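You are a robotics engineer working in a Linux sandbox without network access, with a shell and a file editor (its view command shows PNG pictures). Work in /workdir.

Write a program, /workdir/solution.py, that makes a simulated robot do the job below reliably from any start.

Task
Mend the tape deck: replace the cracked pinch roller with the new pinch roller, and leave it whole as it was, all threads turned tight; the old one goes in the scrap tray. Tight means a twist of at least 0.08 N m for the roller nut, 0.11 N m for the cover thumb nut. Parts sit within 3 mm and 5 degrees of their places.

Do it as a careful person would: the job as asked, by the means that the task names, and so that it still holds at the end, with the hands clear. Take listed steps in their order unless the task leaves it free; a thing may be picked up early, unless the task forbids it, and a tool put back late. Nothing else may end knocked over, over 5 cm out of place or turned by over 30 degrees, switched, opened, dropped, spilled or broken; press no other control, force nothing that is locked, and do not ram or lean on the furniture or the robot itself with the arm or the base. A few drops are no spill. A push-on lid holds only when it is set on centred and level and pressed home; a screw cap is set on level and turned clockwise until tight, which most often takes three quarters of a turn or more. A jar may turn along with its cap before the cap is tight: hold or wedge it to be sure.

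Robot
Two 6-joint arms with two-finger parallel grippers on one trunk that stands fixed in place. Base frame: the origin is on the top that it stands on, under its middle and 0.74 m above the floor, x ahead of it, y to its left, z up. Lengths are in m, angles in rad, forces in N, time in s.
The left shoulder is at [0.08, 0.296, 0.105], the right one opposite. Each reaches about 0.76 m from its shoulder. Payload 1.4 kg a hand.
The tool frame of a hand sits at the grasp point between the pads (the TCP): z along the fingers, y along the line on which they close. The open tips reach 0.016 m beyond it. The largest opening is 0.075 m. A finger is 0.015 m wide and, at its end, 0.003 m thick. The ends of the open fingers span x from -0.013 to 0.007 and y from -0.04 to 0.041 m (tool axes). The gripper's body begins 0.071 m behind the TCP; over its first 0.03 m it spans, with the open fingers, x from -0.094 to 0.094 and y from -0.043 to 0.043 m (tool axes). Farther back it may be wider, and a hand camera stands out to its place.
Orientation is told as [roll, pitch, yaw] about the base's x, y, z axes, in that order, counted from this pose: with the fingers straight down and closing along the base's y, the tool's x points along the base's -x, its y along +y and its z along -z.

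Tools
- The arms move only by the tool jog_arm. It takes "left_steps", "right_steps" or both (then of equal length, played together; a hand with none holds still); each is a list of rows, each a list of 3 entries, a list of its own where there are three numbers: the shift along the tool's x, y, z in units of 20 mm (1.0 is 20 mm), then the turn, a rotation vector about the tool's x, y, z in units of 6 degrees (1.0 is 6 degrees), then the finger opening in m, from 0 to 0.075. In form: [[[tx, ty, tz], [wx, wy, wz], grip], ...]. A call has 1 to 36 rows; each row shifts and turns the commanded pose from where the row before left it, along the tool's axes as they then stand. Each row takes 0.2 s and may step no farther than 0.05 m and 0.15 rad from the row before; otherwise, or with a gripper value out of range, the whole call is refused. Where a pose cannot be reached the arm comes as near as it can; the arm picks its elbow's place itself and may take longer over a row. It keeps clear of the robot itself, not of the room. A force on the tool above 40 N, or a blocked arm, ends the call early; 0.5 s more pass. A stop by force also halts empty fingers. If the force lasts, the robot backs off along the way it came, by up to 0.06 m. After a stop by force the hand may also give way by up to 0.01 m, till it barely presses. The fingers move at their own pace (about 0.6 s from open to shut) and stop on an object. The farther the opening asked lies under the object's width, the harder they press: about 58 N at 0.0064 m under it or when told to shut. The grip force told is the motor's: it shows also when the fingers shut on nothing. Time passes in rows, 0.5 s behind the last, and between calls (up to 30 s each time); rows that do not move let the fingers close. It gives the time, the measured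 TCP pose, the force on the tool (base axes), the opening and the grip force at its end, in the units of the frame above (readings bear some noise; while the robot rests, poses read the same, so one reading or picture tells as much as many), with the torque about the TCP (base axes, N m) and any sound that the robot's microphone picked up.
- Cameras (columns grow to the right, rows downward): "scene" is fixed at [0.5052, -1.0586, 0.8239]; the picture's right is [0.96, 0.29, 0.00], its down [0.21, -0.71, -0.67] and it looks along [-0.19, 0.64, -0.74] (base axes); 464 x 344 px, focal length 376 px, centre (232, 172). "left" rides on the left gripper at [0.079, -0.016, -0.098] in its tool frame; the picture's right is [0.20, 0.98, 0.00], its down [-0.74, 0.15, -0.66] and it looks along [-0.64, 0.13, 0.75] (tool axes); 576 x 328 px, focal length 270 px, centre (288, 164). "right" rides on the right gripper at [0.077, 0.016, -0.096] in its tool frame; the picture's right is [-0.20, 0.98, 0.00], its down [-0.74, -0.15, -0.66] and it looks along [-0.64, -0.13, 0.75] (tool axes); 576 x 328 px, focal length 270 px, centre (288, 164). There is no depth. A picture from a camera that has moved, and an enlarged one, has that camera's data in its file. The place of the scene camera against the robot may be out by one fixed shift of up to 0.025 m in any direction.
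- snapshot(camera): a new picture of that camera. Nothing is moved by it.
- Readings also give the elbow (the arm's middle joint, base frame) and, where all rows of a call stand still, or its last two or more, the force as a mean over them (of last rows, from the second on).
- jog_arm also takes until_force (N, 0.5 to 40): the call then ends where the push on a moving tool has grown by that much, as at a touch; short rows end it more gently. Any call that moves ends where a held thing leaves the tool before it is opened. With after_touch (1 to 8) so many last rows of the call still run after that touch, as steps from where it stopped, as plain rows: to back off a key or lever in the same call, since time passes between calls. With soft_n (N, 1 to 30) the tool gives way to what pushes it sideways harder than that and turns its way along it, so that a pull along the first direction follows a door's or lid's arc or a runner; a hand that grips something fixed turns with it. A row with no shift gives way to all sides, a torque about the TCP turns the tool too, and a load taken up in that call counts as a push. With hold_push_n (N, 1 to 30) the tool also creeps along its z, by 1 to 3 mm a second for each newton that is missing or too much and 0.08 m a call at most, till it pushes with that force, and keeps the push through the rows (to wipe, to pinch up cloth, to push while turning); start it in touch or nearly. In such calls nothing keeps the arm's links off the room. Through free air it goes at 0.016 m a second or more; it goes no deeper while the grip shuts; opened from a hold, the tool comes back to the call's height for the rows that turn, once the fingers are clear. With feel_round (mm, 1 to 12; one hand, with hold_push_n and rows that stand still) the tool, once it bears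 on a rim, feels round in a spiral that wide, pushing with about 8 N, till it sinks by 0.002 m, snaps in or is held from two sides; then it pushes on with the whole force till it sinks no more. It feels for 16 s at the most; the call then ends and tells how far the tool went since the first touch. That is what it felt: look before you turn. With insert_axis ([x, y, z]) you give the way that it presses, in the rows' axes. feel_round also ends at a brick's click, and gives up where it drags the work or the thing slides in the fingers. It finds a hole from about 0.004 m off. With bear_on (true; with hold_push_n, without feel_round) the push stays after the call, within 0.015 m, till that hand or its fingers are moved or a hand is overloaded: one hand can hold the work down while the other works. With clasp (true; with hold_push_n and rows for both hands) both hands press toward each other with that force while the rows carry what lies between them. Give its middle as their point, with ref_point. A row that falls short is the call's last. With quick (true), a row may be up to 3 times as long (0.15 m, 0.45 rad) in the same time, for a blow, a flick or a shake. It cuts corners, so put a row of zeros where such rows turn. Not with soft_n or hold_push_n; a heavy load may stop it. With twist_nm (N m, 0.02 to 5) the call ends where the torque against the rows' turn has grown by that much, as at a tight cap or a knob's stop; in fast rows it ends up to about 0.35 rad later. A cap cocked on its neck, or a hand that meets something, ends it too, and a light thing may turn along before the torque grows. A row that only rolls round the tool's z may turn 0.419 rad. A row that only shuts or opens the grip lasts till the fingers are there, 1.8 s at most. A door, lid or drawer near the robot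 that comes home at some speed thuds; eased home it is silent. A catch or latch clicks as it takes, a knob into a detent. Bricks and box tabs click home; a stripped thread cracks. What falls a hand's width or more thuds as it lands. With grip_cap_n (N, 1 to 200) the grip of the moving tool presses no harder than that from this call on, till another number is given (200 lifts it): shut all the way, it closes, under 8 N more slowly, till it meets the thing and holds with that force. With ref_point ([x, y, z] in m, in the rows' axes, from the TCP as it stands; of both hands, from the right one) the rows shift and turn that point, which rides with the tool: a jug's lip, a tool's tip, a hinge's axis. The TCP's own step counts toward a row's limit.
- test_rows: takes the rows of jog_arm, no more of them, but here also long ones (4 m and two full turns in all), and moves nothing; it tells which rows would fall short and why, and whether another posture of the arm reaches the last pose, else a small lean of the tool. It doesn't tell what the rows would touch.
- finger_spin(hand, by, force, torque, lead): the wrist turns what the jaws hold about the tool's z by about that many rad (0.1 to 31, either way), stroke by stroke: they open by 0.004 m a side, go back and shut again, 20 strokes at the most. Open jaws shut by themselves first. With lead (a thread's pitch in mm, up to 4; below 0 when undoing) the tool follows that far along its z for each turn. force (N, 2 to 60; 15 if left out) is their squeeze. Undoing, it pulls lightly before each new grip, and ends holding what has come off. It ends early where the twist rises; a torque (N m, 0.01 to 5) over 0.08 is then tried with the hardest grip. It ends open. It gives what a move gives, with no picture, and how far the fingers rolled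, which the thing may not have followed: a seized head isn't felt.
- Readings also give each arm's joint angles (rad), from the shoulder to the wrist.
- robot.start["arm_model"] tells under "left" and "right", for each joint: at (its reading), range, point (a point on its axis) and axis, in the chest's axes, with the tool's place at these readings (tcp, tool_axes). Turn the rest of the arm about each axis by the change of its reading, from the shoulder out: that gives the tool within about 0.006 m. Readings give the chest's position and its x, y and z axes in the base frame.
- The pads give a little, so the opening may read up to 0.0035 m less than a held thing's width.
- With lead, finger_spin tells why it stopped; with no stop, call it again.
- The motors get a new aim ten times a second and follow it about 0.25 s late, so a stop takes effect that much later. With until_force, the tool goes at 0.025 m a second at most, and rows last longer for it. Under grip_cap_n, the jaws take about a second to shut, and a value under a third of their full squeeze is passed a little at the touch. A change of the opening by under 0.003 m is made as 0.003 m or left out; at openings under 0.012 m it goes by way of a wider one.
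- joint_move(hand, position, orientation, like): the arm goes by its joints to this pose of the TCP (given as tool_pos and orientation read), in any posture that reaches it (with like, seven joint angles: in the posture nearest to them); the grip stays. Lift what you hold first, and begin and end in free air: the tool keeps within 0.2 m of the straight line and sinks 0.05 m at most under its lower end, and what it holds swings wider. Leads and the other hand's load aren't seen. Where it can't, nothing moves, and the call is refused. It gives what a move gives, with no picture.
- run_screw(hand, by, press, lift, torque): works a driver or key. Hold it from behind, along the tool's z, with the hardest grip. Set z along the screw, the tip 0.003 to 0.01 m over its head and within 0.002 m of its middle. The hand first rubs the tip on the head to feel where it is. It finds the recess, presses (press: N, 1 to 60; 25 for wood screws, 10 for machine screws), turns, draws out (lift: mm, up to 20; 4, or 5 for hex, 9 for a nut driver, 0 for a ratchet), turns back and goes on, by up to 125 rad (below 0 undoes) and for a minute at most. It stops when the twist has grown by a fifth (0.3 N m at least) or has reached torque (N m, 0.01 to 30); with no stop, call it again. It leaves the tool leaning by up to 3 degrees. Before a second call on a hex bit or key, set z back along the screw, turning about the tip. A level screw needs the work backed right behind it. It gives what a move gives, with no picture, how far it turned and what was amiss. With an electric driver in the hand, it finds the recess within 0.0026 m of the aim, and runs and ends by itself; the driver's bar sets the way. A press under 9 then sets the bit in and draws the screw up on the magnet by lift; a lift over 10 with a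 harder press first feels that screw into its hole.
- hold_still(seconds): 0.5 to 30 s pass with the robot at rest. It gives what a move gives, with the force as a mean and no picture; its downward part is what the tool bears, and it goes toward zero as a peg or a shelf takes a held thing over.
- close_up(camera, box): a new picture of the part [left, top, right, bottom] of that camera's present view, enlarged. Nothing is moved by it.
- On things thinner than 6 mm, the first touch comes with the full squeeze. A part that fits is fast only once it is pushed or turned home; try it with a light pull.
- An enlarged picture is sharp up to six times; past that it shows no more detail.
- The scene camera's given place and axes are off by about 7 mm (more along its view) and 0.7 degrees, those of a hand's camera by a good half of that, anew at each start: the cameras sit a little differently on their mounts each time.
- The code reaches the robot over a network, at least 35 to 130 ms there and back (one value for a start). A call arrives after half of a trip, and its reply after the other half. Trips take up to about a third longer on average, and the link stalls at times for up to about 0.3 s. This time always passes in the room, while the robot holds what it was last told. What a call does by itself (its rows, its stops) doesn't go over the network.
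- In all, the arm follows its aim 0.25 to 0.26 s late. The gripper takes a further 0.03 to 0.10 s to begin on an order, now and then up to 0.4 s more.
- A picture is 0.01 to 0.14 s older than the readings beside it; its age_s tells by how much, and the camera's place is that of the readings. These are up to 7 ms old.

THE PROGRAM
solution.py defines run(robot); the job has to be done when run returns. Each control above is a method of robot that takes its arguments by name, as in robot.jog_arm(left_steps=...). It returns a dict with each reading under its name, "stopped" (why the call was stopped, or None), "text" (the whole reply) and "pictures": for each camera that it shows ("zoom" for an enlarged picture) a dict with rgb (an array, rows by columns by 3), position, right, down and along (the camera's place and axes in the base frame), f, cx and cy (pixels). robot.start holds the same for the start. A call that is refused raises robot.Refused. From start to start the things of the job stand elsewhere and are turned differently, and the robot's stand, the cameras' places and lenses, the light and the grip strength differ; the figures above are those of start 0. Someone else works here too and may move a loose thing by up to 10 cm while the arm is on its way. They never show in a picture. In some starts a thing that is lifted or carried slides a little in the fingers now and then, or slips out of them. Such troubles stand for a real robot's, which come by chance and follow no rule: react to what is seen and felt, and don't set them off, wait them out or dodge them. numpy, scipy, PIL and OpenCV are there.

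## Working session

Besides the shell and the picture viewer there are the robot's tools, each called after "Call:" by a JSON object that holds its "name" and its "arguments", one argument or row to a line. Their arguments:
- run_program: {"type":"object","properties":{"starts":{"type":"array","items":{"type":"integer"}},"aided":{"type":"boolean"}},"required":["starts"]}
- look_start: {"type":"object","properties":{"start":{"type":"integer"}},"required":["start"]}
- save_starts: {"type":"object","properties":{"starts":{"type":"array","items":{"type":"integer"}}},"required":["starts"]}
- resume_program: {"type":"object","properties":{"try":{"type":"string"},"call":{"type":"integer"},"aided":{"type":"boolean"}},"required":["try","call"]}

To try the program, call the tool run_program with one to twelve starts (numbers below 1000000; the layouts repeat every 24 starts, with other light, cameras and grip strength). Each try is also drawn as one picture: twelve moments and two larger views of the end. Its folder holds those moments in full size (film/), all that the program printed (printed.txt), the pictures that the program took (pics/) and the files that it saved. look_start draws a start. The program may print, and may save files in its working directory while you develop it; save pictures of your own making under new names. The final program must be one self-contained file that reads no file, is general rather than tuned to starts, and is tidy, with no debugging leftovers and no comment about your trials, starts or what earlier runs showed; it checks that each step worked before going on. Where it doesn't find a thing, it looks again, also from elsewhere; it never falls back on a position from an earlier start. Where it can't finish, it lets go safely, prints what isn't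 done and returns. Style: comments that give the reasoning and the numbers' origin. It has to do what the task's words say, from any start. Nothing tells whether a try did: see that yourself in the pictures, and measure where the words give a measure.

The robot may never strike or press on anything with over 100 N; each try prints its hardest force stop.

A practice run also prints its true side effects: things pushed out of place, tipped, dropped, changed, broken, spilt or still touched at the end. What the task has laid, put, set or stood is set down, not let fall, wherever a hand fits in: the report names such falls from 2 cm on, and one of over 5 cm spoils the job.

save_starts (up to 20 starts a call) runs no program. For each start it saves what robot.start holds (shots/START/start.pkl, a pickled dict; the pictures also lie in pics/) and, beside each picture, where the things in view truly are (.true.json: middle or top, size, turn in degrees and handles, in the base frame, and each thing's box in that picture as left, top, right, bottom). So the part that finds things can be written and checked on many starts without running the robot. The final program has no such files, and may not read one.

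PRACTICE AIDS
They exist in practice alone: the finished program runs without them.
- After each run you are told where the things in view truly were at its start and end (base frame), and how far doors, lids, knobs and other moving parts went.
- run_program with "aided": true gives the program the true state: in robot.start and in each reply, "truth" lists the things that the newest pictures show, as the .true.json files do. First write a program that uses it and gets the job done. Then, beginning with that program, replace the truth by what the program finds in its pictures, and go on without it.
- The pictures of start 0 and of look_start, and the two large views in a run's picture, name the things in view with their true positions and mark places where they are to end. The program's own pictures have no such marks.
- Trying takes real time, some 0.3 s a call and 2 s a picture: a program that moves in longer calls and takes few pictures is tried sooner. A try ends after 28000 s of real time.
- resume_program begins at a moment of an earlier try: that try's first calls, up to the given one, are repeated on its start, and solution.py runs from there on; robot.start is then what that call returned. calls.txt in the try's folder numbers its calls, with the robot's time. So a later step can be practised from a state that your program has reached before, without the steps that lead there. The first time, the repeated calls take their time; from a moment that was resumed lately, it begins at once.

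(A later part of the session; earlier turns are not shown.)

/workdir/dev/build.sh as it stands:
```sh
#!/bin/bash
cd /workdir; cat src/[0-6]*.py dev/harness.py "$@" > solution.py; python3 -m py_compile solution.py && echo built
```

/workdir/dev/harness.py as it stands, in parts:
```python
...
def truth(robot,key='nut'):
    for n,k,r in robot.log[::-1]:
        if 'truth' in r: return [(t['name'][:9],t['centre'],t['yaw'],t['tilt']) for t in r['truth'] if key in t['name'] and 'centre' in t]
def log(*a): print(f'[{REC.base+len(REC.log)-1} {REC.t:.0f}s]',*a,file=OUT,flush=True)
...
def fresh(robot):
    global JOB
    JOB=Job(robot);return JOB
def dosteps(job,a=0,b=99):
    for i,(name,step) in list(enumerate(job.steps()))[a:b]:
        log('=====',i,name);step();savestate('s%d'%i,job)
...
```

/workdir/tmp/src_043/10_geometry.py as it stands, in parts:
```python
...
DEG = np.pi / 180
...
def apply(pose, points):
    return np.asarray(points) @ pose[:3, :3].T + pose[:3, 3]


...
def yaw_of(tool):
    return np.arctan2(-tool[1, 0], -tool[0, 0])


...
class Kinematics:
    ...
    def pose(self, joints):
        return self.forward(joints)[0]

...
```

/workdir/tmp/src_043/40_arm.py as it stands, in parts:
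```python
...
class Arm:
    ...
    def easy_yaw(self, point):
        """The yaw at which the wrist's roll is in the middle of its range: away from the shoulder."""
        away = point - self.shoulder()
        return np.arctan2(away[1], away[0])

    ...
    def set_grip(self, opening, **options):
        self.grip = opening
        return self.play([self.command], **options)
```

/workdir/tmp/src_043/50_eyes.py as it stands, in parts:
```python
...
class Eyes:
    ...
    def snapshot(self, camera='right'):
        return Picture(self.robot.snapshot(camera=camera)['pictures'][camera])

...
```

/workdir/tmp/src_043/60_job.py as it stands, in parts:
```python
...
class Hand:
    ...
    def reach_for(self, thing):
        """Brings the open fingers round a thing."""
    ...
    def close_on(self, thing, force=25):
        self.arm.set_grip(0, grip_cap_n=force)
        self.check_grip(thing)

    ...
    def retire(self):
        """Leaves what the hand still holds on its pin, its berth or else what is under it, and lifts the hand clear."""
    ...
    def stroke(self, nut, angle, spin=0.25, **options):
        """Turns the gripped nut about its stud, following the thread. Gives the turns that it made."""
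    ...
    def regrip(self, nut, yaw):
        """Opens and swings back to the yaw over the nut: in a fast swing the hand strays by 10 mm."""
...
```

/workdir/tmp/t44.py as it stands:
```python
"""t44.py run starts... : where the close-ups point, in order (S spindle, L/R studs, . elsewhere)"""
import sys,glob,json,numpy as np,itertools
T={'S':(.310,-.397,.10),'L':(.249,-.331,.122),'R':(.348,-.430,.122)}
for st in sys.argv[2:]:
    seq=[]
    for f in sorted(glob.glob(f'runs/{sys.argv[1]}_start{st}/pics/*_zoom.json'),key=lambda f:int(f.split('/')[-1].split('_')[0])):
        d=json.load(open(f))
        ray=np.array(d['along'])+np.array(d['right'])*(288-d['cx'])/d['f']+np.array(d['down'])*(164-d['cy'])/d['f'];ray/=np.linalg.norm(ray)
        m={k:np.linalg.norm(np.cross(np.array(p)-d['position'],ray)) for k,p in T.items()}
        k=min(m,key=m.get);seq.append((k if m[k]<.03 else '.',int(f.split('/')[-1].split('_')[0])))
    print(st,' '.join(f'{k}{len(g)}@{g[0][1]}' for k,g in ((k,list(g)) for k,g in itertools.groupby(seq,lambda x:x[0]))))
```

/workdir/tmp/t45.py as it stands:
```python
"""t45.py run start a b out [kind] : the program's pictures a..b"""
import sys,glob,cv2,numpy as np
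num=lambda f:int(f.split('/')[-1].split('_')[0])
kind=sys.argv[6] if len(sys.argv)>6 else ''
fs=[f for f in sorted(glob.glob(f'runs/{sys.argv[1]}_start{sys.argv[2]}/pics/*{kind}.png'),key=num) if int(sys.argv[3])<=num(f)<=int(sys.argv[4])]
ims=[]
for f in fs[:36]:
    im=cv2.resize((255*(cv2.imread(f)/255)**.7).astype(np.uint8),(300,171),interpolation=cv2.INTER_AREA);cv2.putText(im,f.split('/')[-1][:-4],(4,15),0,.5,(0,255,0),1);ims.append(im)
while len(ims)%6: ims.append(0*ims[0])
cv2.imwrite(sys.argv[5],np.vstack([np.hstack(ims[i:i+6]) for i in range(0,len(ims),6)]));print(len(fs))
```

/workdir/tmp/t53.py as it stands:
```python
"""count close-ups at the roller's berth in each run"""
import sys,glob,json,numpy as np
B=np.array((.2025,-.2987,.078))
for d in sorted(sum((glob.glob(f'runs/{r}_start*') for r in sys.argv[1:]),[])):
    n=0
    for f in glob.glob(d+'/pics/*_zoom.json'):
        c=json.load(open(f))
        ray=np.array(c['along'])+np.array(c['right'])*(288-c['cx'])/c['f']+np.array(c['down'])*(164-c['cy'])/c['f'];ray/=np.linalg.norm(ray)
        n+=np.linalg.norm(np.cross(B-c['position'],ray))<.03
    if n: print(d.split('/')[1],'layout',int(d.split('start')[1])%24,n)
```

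Call:
{"name": "run_program", "arguments": {
  "starts": [276,277,278,279,281,282,284,285,286,307,308,331]
}}

```text
start 276: the program ran to its end; ended at 1260 s after 742 calls; force stops 0; side effects: none; picture: runs/043_start276/film.png
truly, at the start (base frame, m): new pinch roller middle [0.211, -0.079, 0.007], turned 97.0 degrees; head cover middle [0.298, -0.38, 0.09], turned -45.0 degrees; cover thumb nut middle [0.249, -0.331, 0.116], turned -45.0 degrees; cover thumb nut middle [0.348, -0.43, 0.116], turned -45.0 degrees; deck scrap top [0.606, -0.496, 0.004], turned -71.0 degrees; tape deck middle [0.361, -0.318, 0.062], turned -45.0 degrees; leaflet middle [0.546, -0.067, 0.133], turned -41.0 degrees; scrap tray middle [0.606, -0.496, 0.013], turned -71.0 degrees
truly, at the end (base frame, m): head cover middle [0.298, -0.381, 0.089], turned -45.0 degrees; cover thumb nut middle [0.249, -0.331, 0.116], turned 176.0 degrees; cover thumb nut middle [0.348, -0.43, 0.116], turned -161.0 degrees; cracked pinch roller middle [0.596, -0.496, 0.011], turned 135.0 degrees; deck scrap top [0.598, -0.492, 0.004], turned -72.0 degrees; tape deck middle [0.361, -0.318, 0.062], turned -45.0 degrees; scrap tray middle [0.598, -0.492, 0.013], turned -72.0 degrees; leaflet middle [0.546, -0.067, 0.133], turned -41.0 degrees
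The pinch roller is replaced, and all three nuts are tight.

start 277: the program ran to its end; ended at 1214 s after 721 calls; force stops 0; side effects: none; picture: runs/043_start277/film.png
truly, at the start (base frame, m): new pinch roller middle [0.134, -0.084, 0.007], turned -8.0 degrees; head cover middle [0.298, -0.38, 0.09], turned -45.0 degrees; cover thumb nut middle [0.249, -0.331, 0.116], turned -45.0 degrees; cover thumb nut middle [0.348, -0.43, 0.116], turned -45.0 degrees; deck scrap top [0.461, -0.642, 0.004], turned -78.0 degrees; tape deck middle [0.361, -0.318, 0.062], turned -45.0 degrees; scrap tray middle [0.461, -0.642, 0.013], turned -78.0 degrees; leaflet middle [0.551, -0.041, 0.133], turned -38.0 degrees
truly, at the end (base frame, m): head cover middle [0.297, -0.381, 0.089], turned -45.0 degrees; cover thumb nut middle [0.249, -0.331, 0.116], turned 180.0 degrees; cover thumb nut middle [0.348, -0.43, 0.116], turned 178.0 degrees; cracked pinch roller middle [0.46, -0.641, 0.011], turned 110.0 degrees; deck scrap top [0.461, -0.642, 0.004], turned -78.0 degrees; tape deck middle [0.361, -0.318, 0.062], turned -45.0 degrees; scrap tray middle [0.461, -0.642, 0.013], turned -78.0 degrees; leaflet middle [0.551, -0.041, 0.133], turned -38.0 degrees
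The pinch roller is replaced, and all three nuts are tight.

start 278: the program ran to its end; ended at 1231 s after 727 calls; force stops 0; side effects: none; picture: runs/043_start278/film.png
truly, at the start (base frame, m): new pinch roller middle [0.122, -0.165, 0.007], turned 150.0 degrees; head cover middle [0.298, -0.38, 0.09], turned -45.0 degrees; cover thumb nut middle [0.249, -0.331, 0.116], turned -45.0 degrees; cover thumb nut middle [0.348, -0.43, 0.116], turned -70.0 degrees; deck scrap top [0.521, -0.566, 0.004], turned -29.0 degrees; tape deck middle [0.361, -0.318, 0.062], turned -45.0 degrees; scrap tray middle [0.521, -0.566, 0.013], turned -29.0 degrees; leaflet middle [0.527, -0.09, 0.133], turned -40.0 degrees
truly, at the end (base frame, m): head cover middle [0.297, -0.38, 0.089], turned -45.0 degrees; cover thumb nut middle [0.249, -0.331, 0.116], turned 176.0 degrees; cover thumb nut middle [0.348, -0.43, 0.116], turned 46.0 degrees; cracked pinch roller middle [0.518, -0.56, 0.011], turned -8.0 degrees; deck scrap top [0.521, -0.566, 0.004], turned -29.0 degrees; tape deck middle [0.361, -0.318, 0.062], turned -45.0 degrees; scrap tray middle [0.521, -0.566, 0.013], turned -29.0 degrees; leaflet middle [0.527, -0.09, 0.133], turned -40.0 degrees
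The pinch roller is replaced, and all three nuts are tight.

start 279: the program ran to its end; ended at 1182 s after 709 calls; force stops 0; side effects: none; picture: runs/043_start279/film.png
truly, at the start (base frame, m): new pinch roller middle [0.087, -0.086, 0.007], turned 1.0 degrees; head cover middle [0.298, -0.38, 0.09], turned -45.0 degrees; cover thumb nut middle [0.249, -0.331, 0.116], turned -45.0 degrees; cover thumb nut middle [0.348, -0.43, 0.116], turned -59.0 degrees; deck scrap top [0.502, -0.628, 0.004], turned -48.0 degrees; tape deck middle [0.361, -0.318, 0.062], turned -45.0 degrees; scrap tray middle [0.502, -0.628, 0.013], turned -48.0 degrees
truly, at the end (base frame, m): head cover middle [0.299, -0.382, 0.089], turned -45.0 degrees; cover thumb nut middle [0.249, -0.331, 0.116], turned 179.0 degrees; cover thumb nut middle [0.348, -0.43, 0.116], turned 164.0 degrees; cracked pinch roller middle [0.499, -0.632, 0.011], turned -15.0 degrees; deck scrap top [0.502, -0.628, 0.004], turned -48.0 degrees; tape deck middle [0.361, -0.318, 0.062], turned -45.0 degrees; scrap tray middle [0.502, -0.628, 0.013], turned -48.0 degrees; leaflet middle [0.587, -0.135, 0.133], turned -41.0 degrees
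The pinch roller is replaced, and all three nuts are tight.

start 281: the program ran to its end; ended at 1248 s after 757 calls; force stops 0; side effects: none; picture: runs/043_start281/film.png
truly, at the start (base frame, m): new pinch roller middle [0.184, 0.003, 0.007], turned -31.0 degrees; head cover middle [0.298, -0.38, 0.09], turned -45.0 degrees; cover thumb nut middle [0.249, -0.331, 0.116], turned -45.0 degrees; cover thumb nut middle [0.348, -0.43, 0.116], turned -56.0 degrees; deck scrap top [0.584, -0.585, 0.004], turned -41.0 degrees; tape deck middle [0.361, -0.318, 0.062], turned -45.0 degrees; scrap tray middle [0.584, -0.585, 0.013], turned -41.0 degrees
truly, at the end (base frame, m): head cover middle [0.298, -0.379, 0.089], turned -46.0 degrees; cover thumb nut middle [0.249, -0.331, 0.116], turned 177.0 degrees; cover thumb nut middle [0.348, -0.43, 0.116], turned 162.0 degrees; cracked pinch roller middle [0.584, -0.585, 0.011], turned -4.0 degrees; deck scrap top [0.582, -0.586, 0.004], turned -40.0 degrees; tape deck middle [0.361, -0.318, 0.062], turned -45.0 degrees; scrap tray middle [0.582, -0.586, 0.013], turned -40.0 degrees; leaflet middle [0.652, -0.151, 0.133], turned -44.0 degrees
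The pinch roller is replaced, and all three nuts are tight.

start 282: the program ran to its end; ended at 1166 s after 688 calls; force stops 0; side effects: none; picture: runs/043_start282/film.png
truly, at the start (base frame, m): new pinch roller middle [0.241, -0.08, 0.007], turned 98.0 degrees; head cover middle [0.298, -0.38, 0.09], turned -45.0 degrees; cover thumb nut middle [0.249, -0.331, 0.116], turned -45.0 degrees; cover thumb nut middle [0.348, -0.43, 0.116], turned -45.0 degrees; deck scrap top [0.614, -0.542, 0.004], turned -39.0 degrees; tape deck middle [0.361, -0.318, 0.062], turned -45.0 degrees
truly, at the end (base frame, m): head cover middle [0.297, -0.38, 0.089], turned -45.0 degrees; cover thumb nut middle [0.249, -0.331, 0.116], turned 179.0 degrees; cover thumb nut middle [0.348, -0.43, 0.116], turned -157.0 degrees; cracked pinch roller middle [0.612, -0.546, 0.011], turned 3.0 degrees; deck scrap top [0.61, -0.544, 0.004], turned -39.0 degrees; tape deck middle [0.361, -0.318, 0.062], turned -45.0 degrees; scrap tray middle [0.61, -0.544, 0.013], turned -39.0 degrees; leaflet middle [0.664, -0.152, 0.133], turned -46.0 degrees
The pinch roller is replaced, and all three nuts are tight.

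start 284: the program ran to its end; ended at 1365 s after 814 calls; force stops 0; side effects: none; picture: runs/043_start284/film.png
truly, at the start (base frame, m): new pinch roller middle [0.063, -0.047, 0.007], turned -149.0 degrees; head cover middle [0.298, -0.381, 0.089], turned -45.0 degrees; cover thumb nut middle [0.249, -0.331, 0.116], turned -45.0 degrees; cover thumb nut middle [0.347, -0.43, 0.116], turned -71.0 degrees; deck scrap top [0.631, -0.566, 0.004], turned -55.0 degrees; tape deck middle [0.36, -0.319, 0.062], turned -45.0 degrees
truly, at the end (base frame, m): head cover middle [0.298, -0.382, 0.089], turned -46.0 degrees; cover thumb nut middle [0.249, -0.331, 0.116], turned 179.0 degrees; cover thumb nut middle [0.347, -0.43, 0.116], turned 163.0 degrees; cracked pinch roller middle [0.63, -0.569, 0.011], turned 2.0 degrees; deck scrap top [0.63, -0.57, 0.004], turned -55.0 degrees; tape deck middle [0.36, -0.319, 0.062], turned -45.0 degrees; scrap tray middle [0.63, -0.57, 0.013], turned -55.0 degrees; leaflet middle [0.6, -0.128, 0.133], turned -59.0 degrees
The pinch roller is replaced, and all three nuts are tight.

start 285: the program ran to its end; ended at 1234 s after 725 calls; force stops 0; side effects: none; picture: runs/043_start285/film.png
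truly, at the start (base frame, m): new pinch roller middle [0.191, -0.069, 0.007], turned -50.0 degrees; head cover middle [0.298, -0.381, 0.089], turned -45.0 degrees; cover thumb nut middle [0.249, -0.331, 0.116], turned -45.0 degrees; cover thumb nut middle [0.347, -0.43, 0.116], turned -74.0 degrees; deck scrap top [0.585, -0.519, 0.004], turned -60.0 degrees; tape deck middle [0.36, -0.319, 0.062], turned -45.0 degrees; leaflet middle [0.505, -0.052, 0.133], turned -50.0 degrees; scrap tray middle [0.585, -0.519, 0.013], turned -60.0 degrees
truly, at the end (base frame, m): head cover middle [0.297, -0.38, 0.089], turned -45.0 degrees; cover thumb nut middle [0.249, -0.331, 0.116], turned 179.0 degrees; cover thumb nut middle [0.347, -0.43, 0.116], turned 155.0 degrees; cracked pinch roller middle [0.579, -0.519, 0.011], turned 135.0 degrees; deck scrap top [0.585, -0.519, 0.004], turned -60.0 degrees; tape deck middle [0.36, -0.319, 0.062], turned -45.0 degrees; scrap tray middle [0.585, -0.519, 0.013], turned -60.0 degrees; leaflet middle [0.505, -0.052, 0.133], turned -50.0 degrees
The pinch roller is replaced, and all three nuts are tight.

start 286: the program ran to its end; ended at 1209 s after 712 calls; force stops 0; side effects: none; picture: runs/043_start286/film.png
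truly, at the start (base frame, m): new pinch roller middle [0.24, -0.109, 0.007], turned 88.0 degrees; head cover middle [0.294, -0.384, 0.09], turned -47.0 degrees; cover thumb nut middle [0.246, -0.333, 0.116], turned -47.0 degrees; cover thumb nut middle [0.342, -0.435, 0.116], turned -72.0 degrees; deck scrap top [0.584, -0.528, 0.004], turned -12.0 degrees; tape deck middle [0.358, -0.324, 0.062], turned -47.0 degrees; scrap tray middle [0.584, -0.528, 0.013], turned -12.0 degrees
truly, at the end (base frame, m): head cover middle [0.293, -0.383, 0.089], turned -47.0 degrees; cover thumb nut middle [0.246, -0.333, 0.116], turned -178.0 degrees; cover thumb nut middle [0.342, -0.435, 0.116], turned 134.0 degrees; cracked pinch roller middle [0.579, -0.532, 0.011], turned 133.0 degrees; deck scrap top [0.584, -0.528, 0.004], turned -12.0 degrees; tape deck middle [0.358, -0.324, 0.062], turned -47.0 degrees; scrap tray middle [0.584, -0.528, 0.013], turned -12.0 degrees; leaflet middle [0.609, -0.132, 0.133], turned -47.0 degrees
The pinch roller is replaced, and all three nuts are tight.

start 307: the program ran to its end; ended at 1215 s after 730 calls; force stops 0; side effects: none; picture: runs/043_start307/film.png
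truly, at the start (base frame, m): head cover middle [0.298, -0.38, 0.09], turned -45.0 degrees; cover thumb nut middle [0.249, -0.331, 0.116], turned -45.0 degrees; cover thumb nut middle [0.348, -0.43, 0.116], turned -70.0 degrees; deck scrap top [0.525, -0.553, 0.004], turned -6.0 degrees; tape deck middle [0.361, -0.318, 0.062], turned -45.0 degrees; scrap tray middle [0.525, -0.553, 0.013], turned -6.0 degrees; leaflet middle [0.501, -0.07, 0.133], turned -43.0 degrees
truly, at the end (base frame, m): head cover middle [0.297, -0.38, 0.089], turned -45.0 degrees; cover thumb nut middle [0.249, -0.331, 0.116], turned 107.0 degrees; cover thumb nut middle [0.348, -0.43, 0.116], turned 151.0 degrees; cracked pinch roller middle [0.515, -0.542, 0.011], turned 131.0 degrees; deck scrap top [0.525, -0.553, 0.004], turned -6.0 degrees; tape deck middle [0.361, -0.318, 0.062], turned -45.0 degrees; scrap tray middle [0.525, -0.553, 0.013], turned -6.0 degrees; leaflet middle [0.501, -0.07, 0.133], turned -43.0 degrees
The pinch roller is replaced, and all three nuts are tight.

start 308: the program ran to its end; ended at 1246 s after 742 calls; force stops 0; side effects: none; picture: runs/043_start308/film.png
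truly, at the start (base frame, m): new pinch roller middle [0.063, -0.047, 0.007], turned -149.0 degrees; head cover middle [0.298, -0.38, 0.09], turned -45.0 degrees; cover thumb nut middle [0.249, -0.331, 0.116], turned -45.0 degrees; cover thumb nut middle [0.348, -0.43, 0.116], turned -65.0 degrees; deck scrap top [0.631, -0.566, 0.004], turned -55.0 degrees; tape deck middle [0.361, -0.318, 0.062], turned -45.0 degrees
truly, at the end (base frame, m): head cover middle [0.298, -0.381, 0.089], turned -46.0 degrees; cover thumb nut middle [0.249, -0.331, 0.116], turned -177.0 degrees; cover thumb nut middle [0.348, -0.43, 0.116], turned 161.0 degrees; cracked pinch roller middle [0.635, -0.57, 0.011], turned -1.0 degrees; deck scrap top [0.629, -0.569, 0.004], turned -55.0 degrees; tape deck middle [0.361, -0.318, 0.062], turned -45.0 degrees; scrap tray middle [0.629, -0.569, 0.013], turned -55.0 degrees; leaflet middle [0.6, -0.128, 0.133], turned -59.0 degrees
The pinch roller is replaced, and all three nuts are tight.

start 331: the program ran to its end; ended at 1341 s after 803 calls; force stops 0; side effects: none; picture: runs/043_start331/film.png
truly, at the start (base frame, m): new pinch roller middle [0.139, -0.214, 0.007], turned 49.0 degrees; head cover middle [0.298, -0.38, 0.09], turned -45.0 degrees; cover thumb nut middle [0.249, -0.331, 0.116], turned -45.0 degrees; cover thumb nut middle [0.348, -0.43, 0.117], turned 15.0 degrees; deck scrap top [0.525, -0.553, 0.004], turned -6.0 degrees; tape deck middle [0.361, -0.318, 0.062], turned -45.0 degrees; scrap tray middle [0.525, -0.553, 0.013], turned -6.0 degrees; leaflet middle [0.501, -0.07, 0.133], turned -43.0 degrees
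truly, at the end (base frame, m): head cover middle [0.298, -0.38, 0.089], turned -45.0 degrees; cover thumb nut middle [0.249, -0.331, 0.116], turned 86.0 degrees; cover thumb nut middle [0.348, -0.43, 0.116], turned 158.0 degrees; cracked pinch roller middle [0.519, -0.54, 0.011], turned -9.0 degrees; deck scrap top [0.525, -0.553, 0.004], turned -6.0 degrees; tape deck middle [0.361, -0.318, 0.062], turned -45.0 degrees; scrap tray middle [0.525, -0.553, 0.013], turned -6.0 degrees; leaflet middle [0.501, -0.07, 0.133], turned -43.0 degrees
The pinch roller is replaced, and all three nuts are tight.
```

```bash
cd /workdir; S="276 277 278 279 281 282 284 285 286 307 308 331"; python3 tmp/t43.py 043 tmp/a.png $S && python3 tmp/t44.py 043 $S | cut -c1-400; python3 tmp/t53.py 043; cat tmp/t26.py; for s in 278 307 331; do tail -1 runs/043_start$s/calls.txt; done
```

```text
276 S1@5 L1@28 .2@121 R1@130 .2@205 S1@231 R2@300 S2@309 .2@326 S2@338 .4@355 S4@381 .2@407 S5@423 .2@449 S14@463 .2@582 L13@593 .2@696 R13@708
277 .1@5 L1@27 .2@106 R1@115 .2@187 S1@215 .1@286 R1@290 S2@295 .2@310 S2@326 .4@346 S5@370 .2@397 S4@410 .2@435 S13@446 .2@563 L14@574 .2@670 R14@680
278 .1@5 L1@28 .2@106 R4@114 .2@202 S1@228 .1@294 R1@298 S2@303 .2@319 S2@331 .4@350 S4@373 .2@395 S6@407 R2@442 S13@452 .2@569 L13@580 .2@673 R15@684
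279 .1@5 L2@9 .2@109 R1@118 .2@190 S1@218 .2@280 S2@290 .2@304 S2@320 .4@337 S4@359 .2@378 S4@393 .2@420 S15@431 .2@564 L13@576 .2@670 R13@681
281 S1@5 R1@14 L1@36 .2@116 R1@124 .2@205 S1@230 .2@298 S2@307 .2@324 S2@336 .4@355 S6@377 .2@411 S4@423 .2@445 S13@457 .2@588 L13@599 .2@706 R13@718
282 R1@5 L1@27 .2@106 R1@114 .2@183 S1@209 .1@271 R1@275 S2@281 .2@294 S2@307 .4@325 S4@348 .2@372 S4@384 .1@407 R1@413 S13@418 .2@541 L12@552 .2@645 R13@657
284 S1@5 L1@27 .2@112 R1@121 .2@195 S1@220 R2@285 S2@295 .2@310 S2@323 .2@344 L1@359 S2@363 .8@372 S4@431 .2@452 S4@464 .2@489 S13@501 .1@662 L14@669 .2@765 R15@777
285 S1@5 L1@26 .1@107 L1@111 R1@115 .2@186 S1@211 .2@278 S2@287 .2@302 S2@315 .4@333 S4@354 .2@377 S5@387 .4@414 S3@435 .2@453 S13@464 .1@582 L13@587 .2@690 R13@700
286 S1@5 L1@27 .2@110 R1@119 .2@191 S1@220 .2@287 S2@297 .2@313 S2@326 .4@344 S5@367 .2@392 S4@406 .2@432 S13@443 .2@559 L12@571 .2@663 R13@674
307 .1@5 L1@27 .2@101 R1@109 .2@179 S1@207 .2@272 S2@282 .2@296 S2@309 .8@327 S4@401 .2@421 S4@437 R2@459 S12@472 .2@584 L13@596 .2@694 R13@705
308 R1@5 L1@27 .2@108 R1@117 .2@185 S1@211 R2@278 S2@287 .2@304 S2@316 .8@335 S4@395 .2@420 S4@436 .2@460 S13@471 .2@584 L13@594 .2@690 R14@700
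331 S1@5 L1@27 .2@103 R1@112 .2@180 S1@206 .2@269 S2@279 .2@294 S2@307 .8@324 S15@395 .2@444 S4@456 .2@479 S13@493 .1@617 L13@623 .2@718 R14@729
043_start276 layout 12 4
043_start278 layout 14 4
043_start284 layout 20 4
043_start286 layout 22 9
043_start307 layout 19 4
043_start308 layout 20 4
043_start331 layout 19 4
import re,glob,sys,ast
for d in sorted(glob.glob(f'runs/{sys.argv[1]}_start*')):
    txt=open(d+'/trace.txt').read()
    print(d)
    for part in txt.split('=====')[1:]:
        if 'screw on' not in part[:20]: continue
        name=part.split('\n')[0][12:]
        seq=[]
        for l in part.split('\n'):
            m=re.search(r"\[\(.*\)\]",l)
            t=re.search(r'turned ([\d.-]+)',l)
            if t: seq.append('t'+t[1])
            if m:
                items=eval(m[0],{"np":__import__("numpy")})
                w=re.search(r'wrench (\S+)',l)
                pick=[i for i in items if i[1][2]>0.09]
                pick=sorted(pick,key=lambda i:i[1][0]);
                if pick:
                    i=pick[-1] if 'right' in name else pick[0]
                    seq.append(('w%s:'%w[1] if w else '')+'%d'%i[2])
        print('  ',name[:12],' '.join(seq[:2]),'...',' '.join(s for s in seq[-22:]))
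727 1230.9 s jog_arm
730 1214.6 s jog_arm
803 1341.2 s jog_arm
```

View /workdir/tmp/a.png

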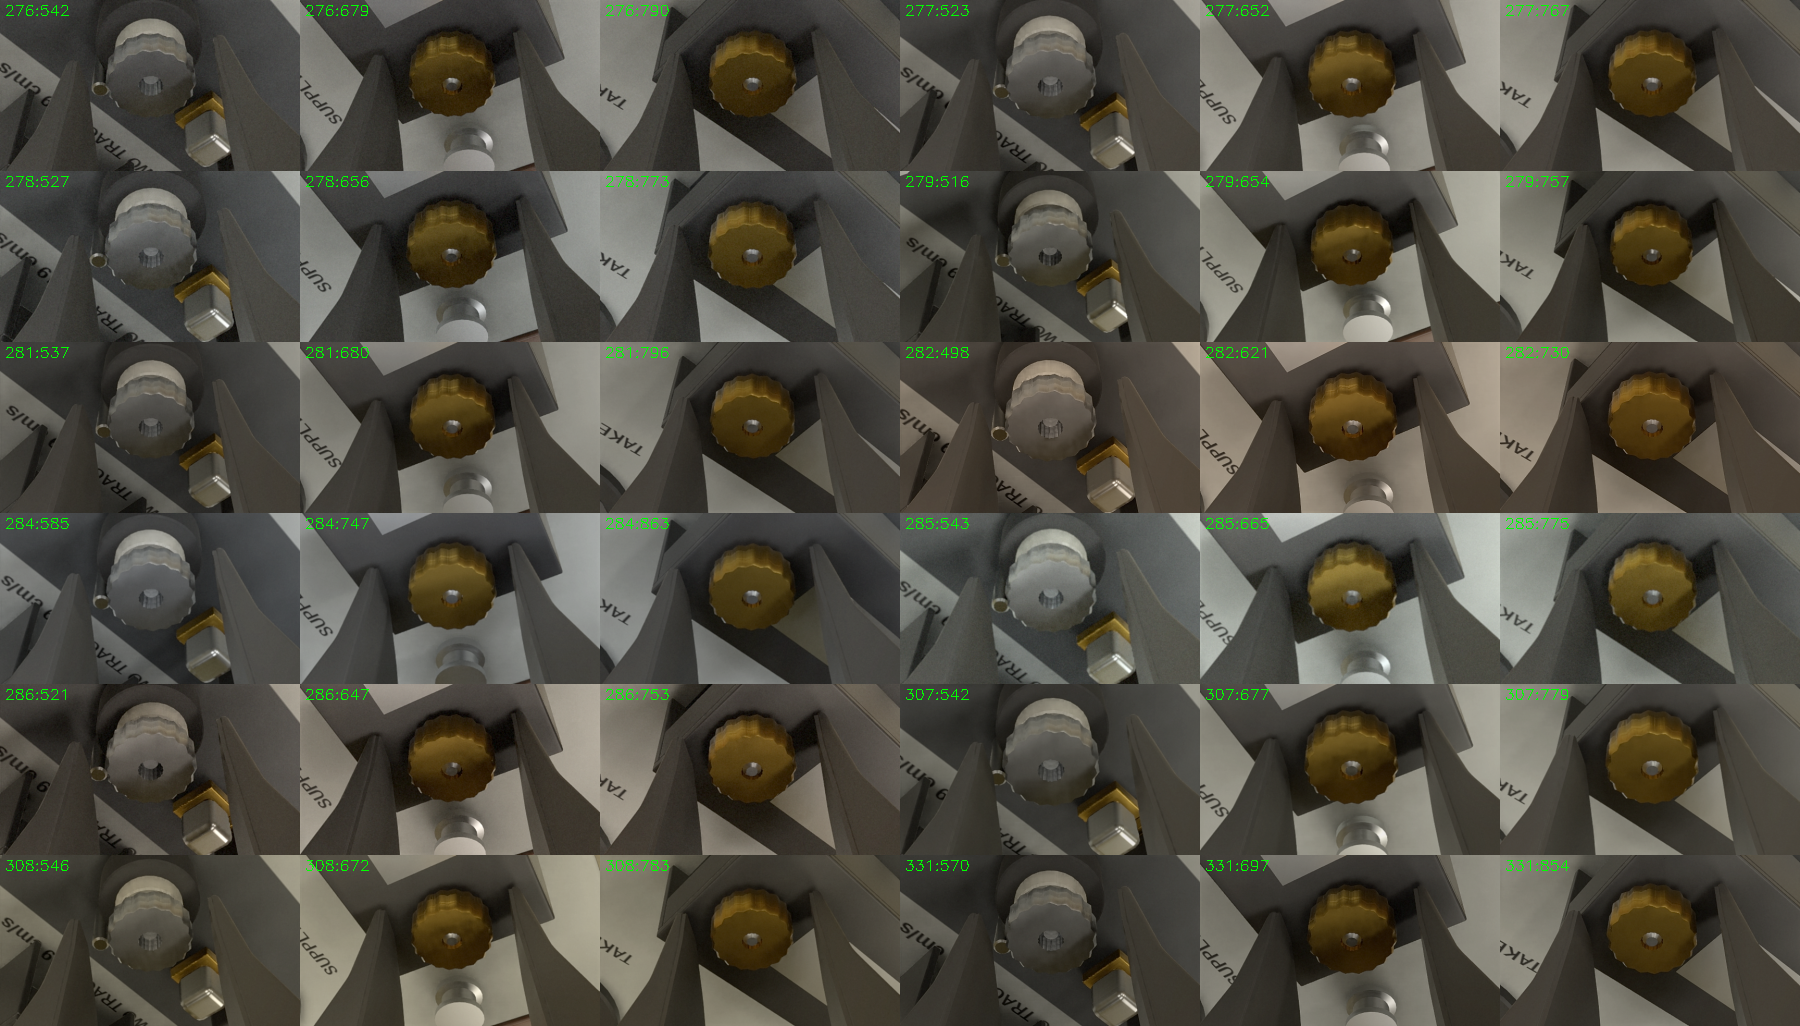

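```bash
cd /workdir && python3 tmp/t45.py 043 278 108 215 tmp/a1.png; python3 tmp/t45.py 043 284 318 372 tmp/a2.png; python3 tmp/t45.py 043 284 586 672 tmp/a3.png; python3 tmp/t45.py 043 285 385 452 tmp/a4.png;  python3 tmp/t45.py 043 331 392 445 tmp/a5.png; python3 - <<'E'
import cv2,numpy as np
cv2.imwrite('tmp/a.png',np.vstack([cv2.imread(f'tmp/a{i}.png') for i in (1,2,3)]))
cv2.imwrite('tmp/b.png',np.vstack([cv2.imread(f'tmp/a{i}.png') for i in (4,5)]))
E
cat > dev/e26.py <<'E'
def main(robot):
    job=fresh(robot);dosteps(job,0,2)
    hand=job.hand;arm=hand.arm
    for nut in (job.left_nut,job.right_nut):
        log('=====',nut.name)
        hand.reach_for(nut);nut.place[:2,3]=nut.home[:2]
        hand.regrip(nut,arm.easy_yaw(nut.home)+50*DEG);hand.close_on(nut,55)
        for k in range(16):
            robot.snapshot(camera='right')
            t=sorted([t for t in truth(robot) if t[1][2]>.09],key=lambda t:np.linalg.norm(np.array(t[1])-apply(arm.deck,nut.home)))[0]
            log('M %.2f'%arm.reading['right_moment'][2],'hand %.1f'%np.degrees(yaw_of(arm.pose())),'nut',t[2],'z',t[1][2])
            if arm.reading['right_moment'][2]>.36: break
            hand.stroke(nut,-3*DEG)
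        arm.set_grip(nut.opening)
    hand.retire()
E
dev/build.sh dev/e26.py
```

```text
18
19
21
26
26
built
```

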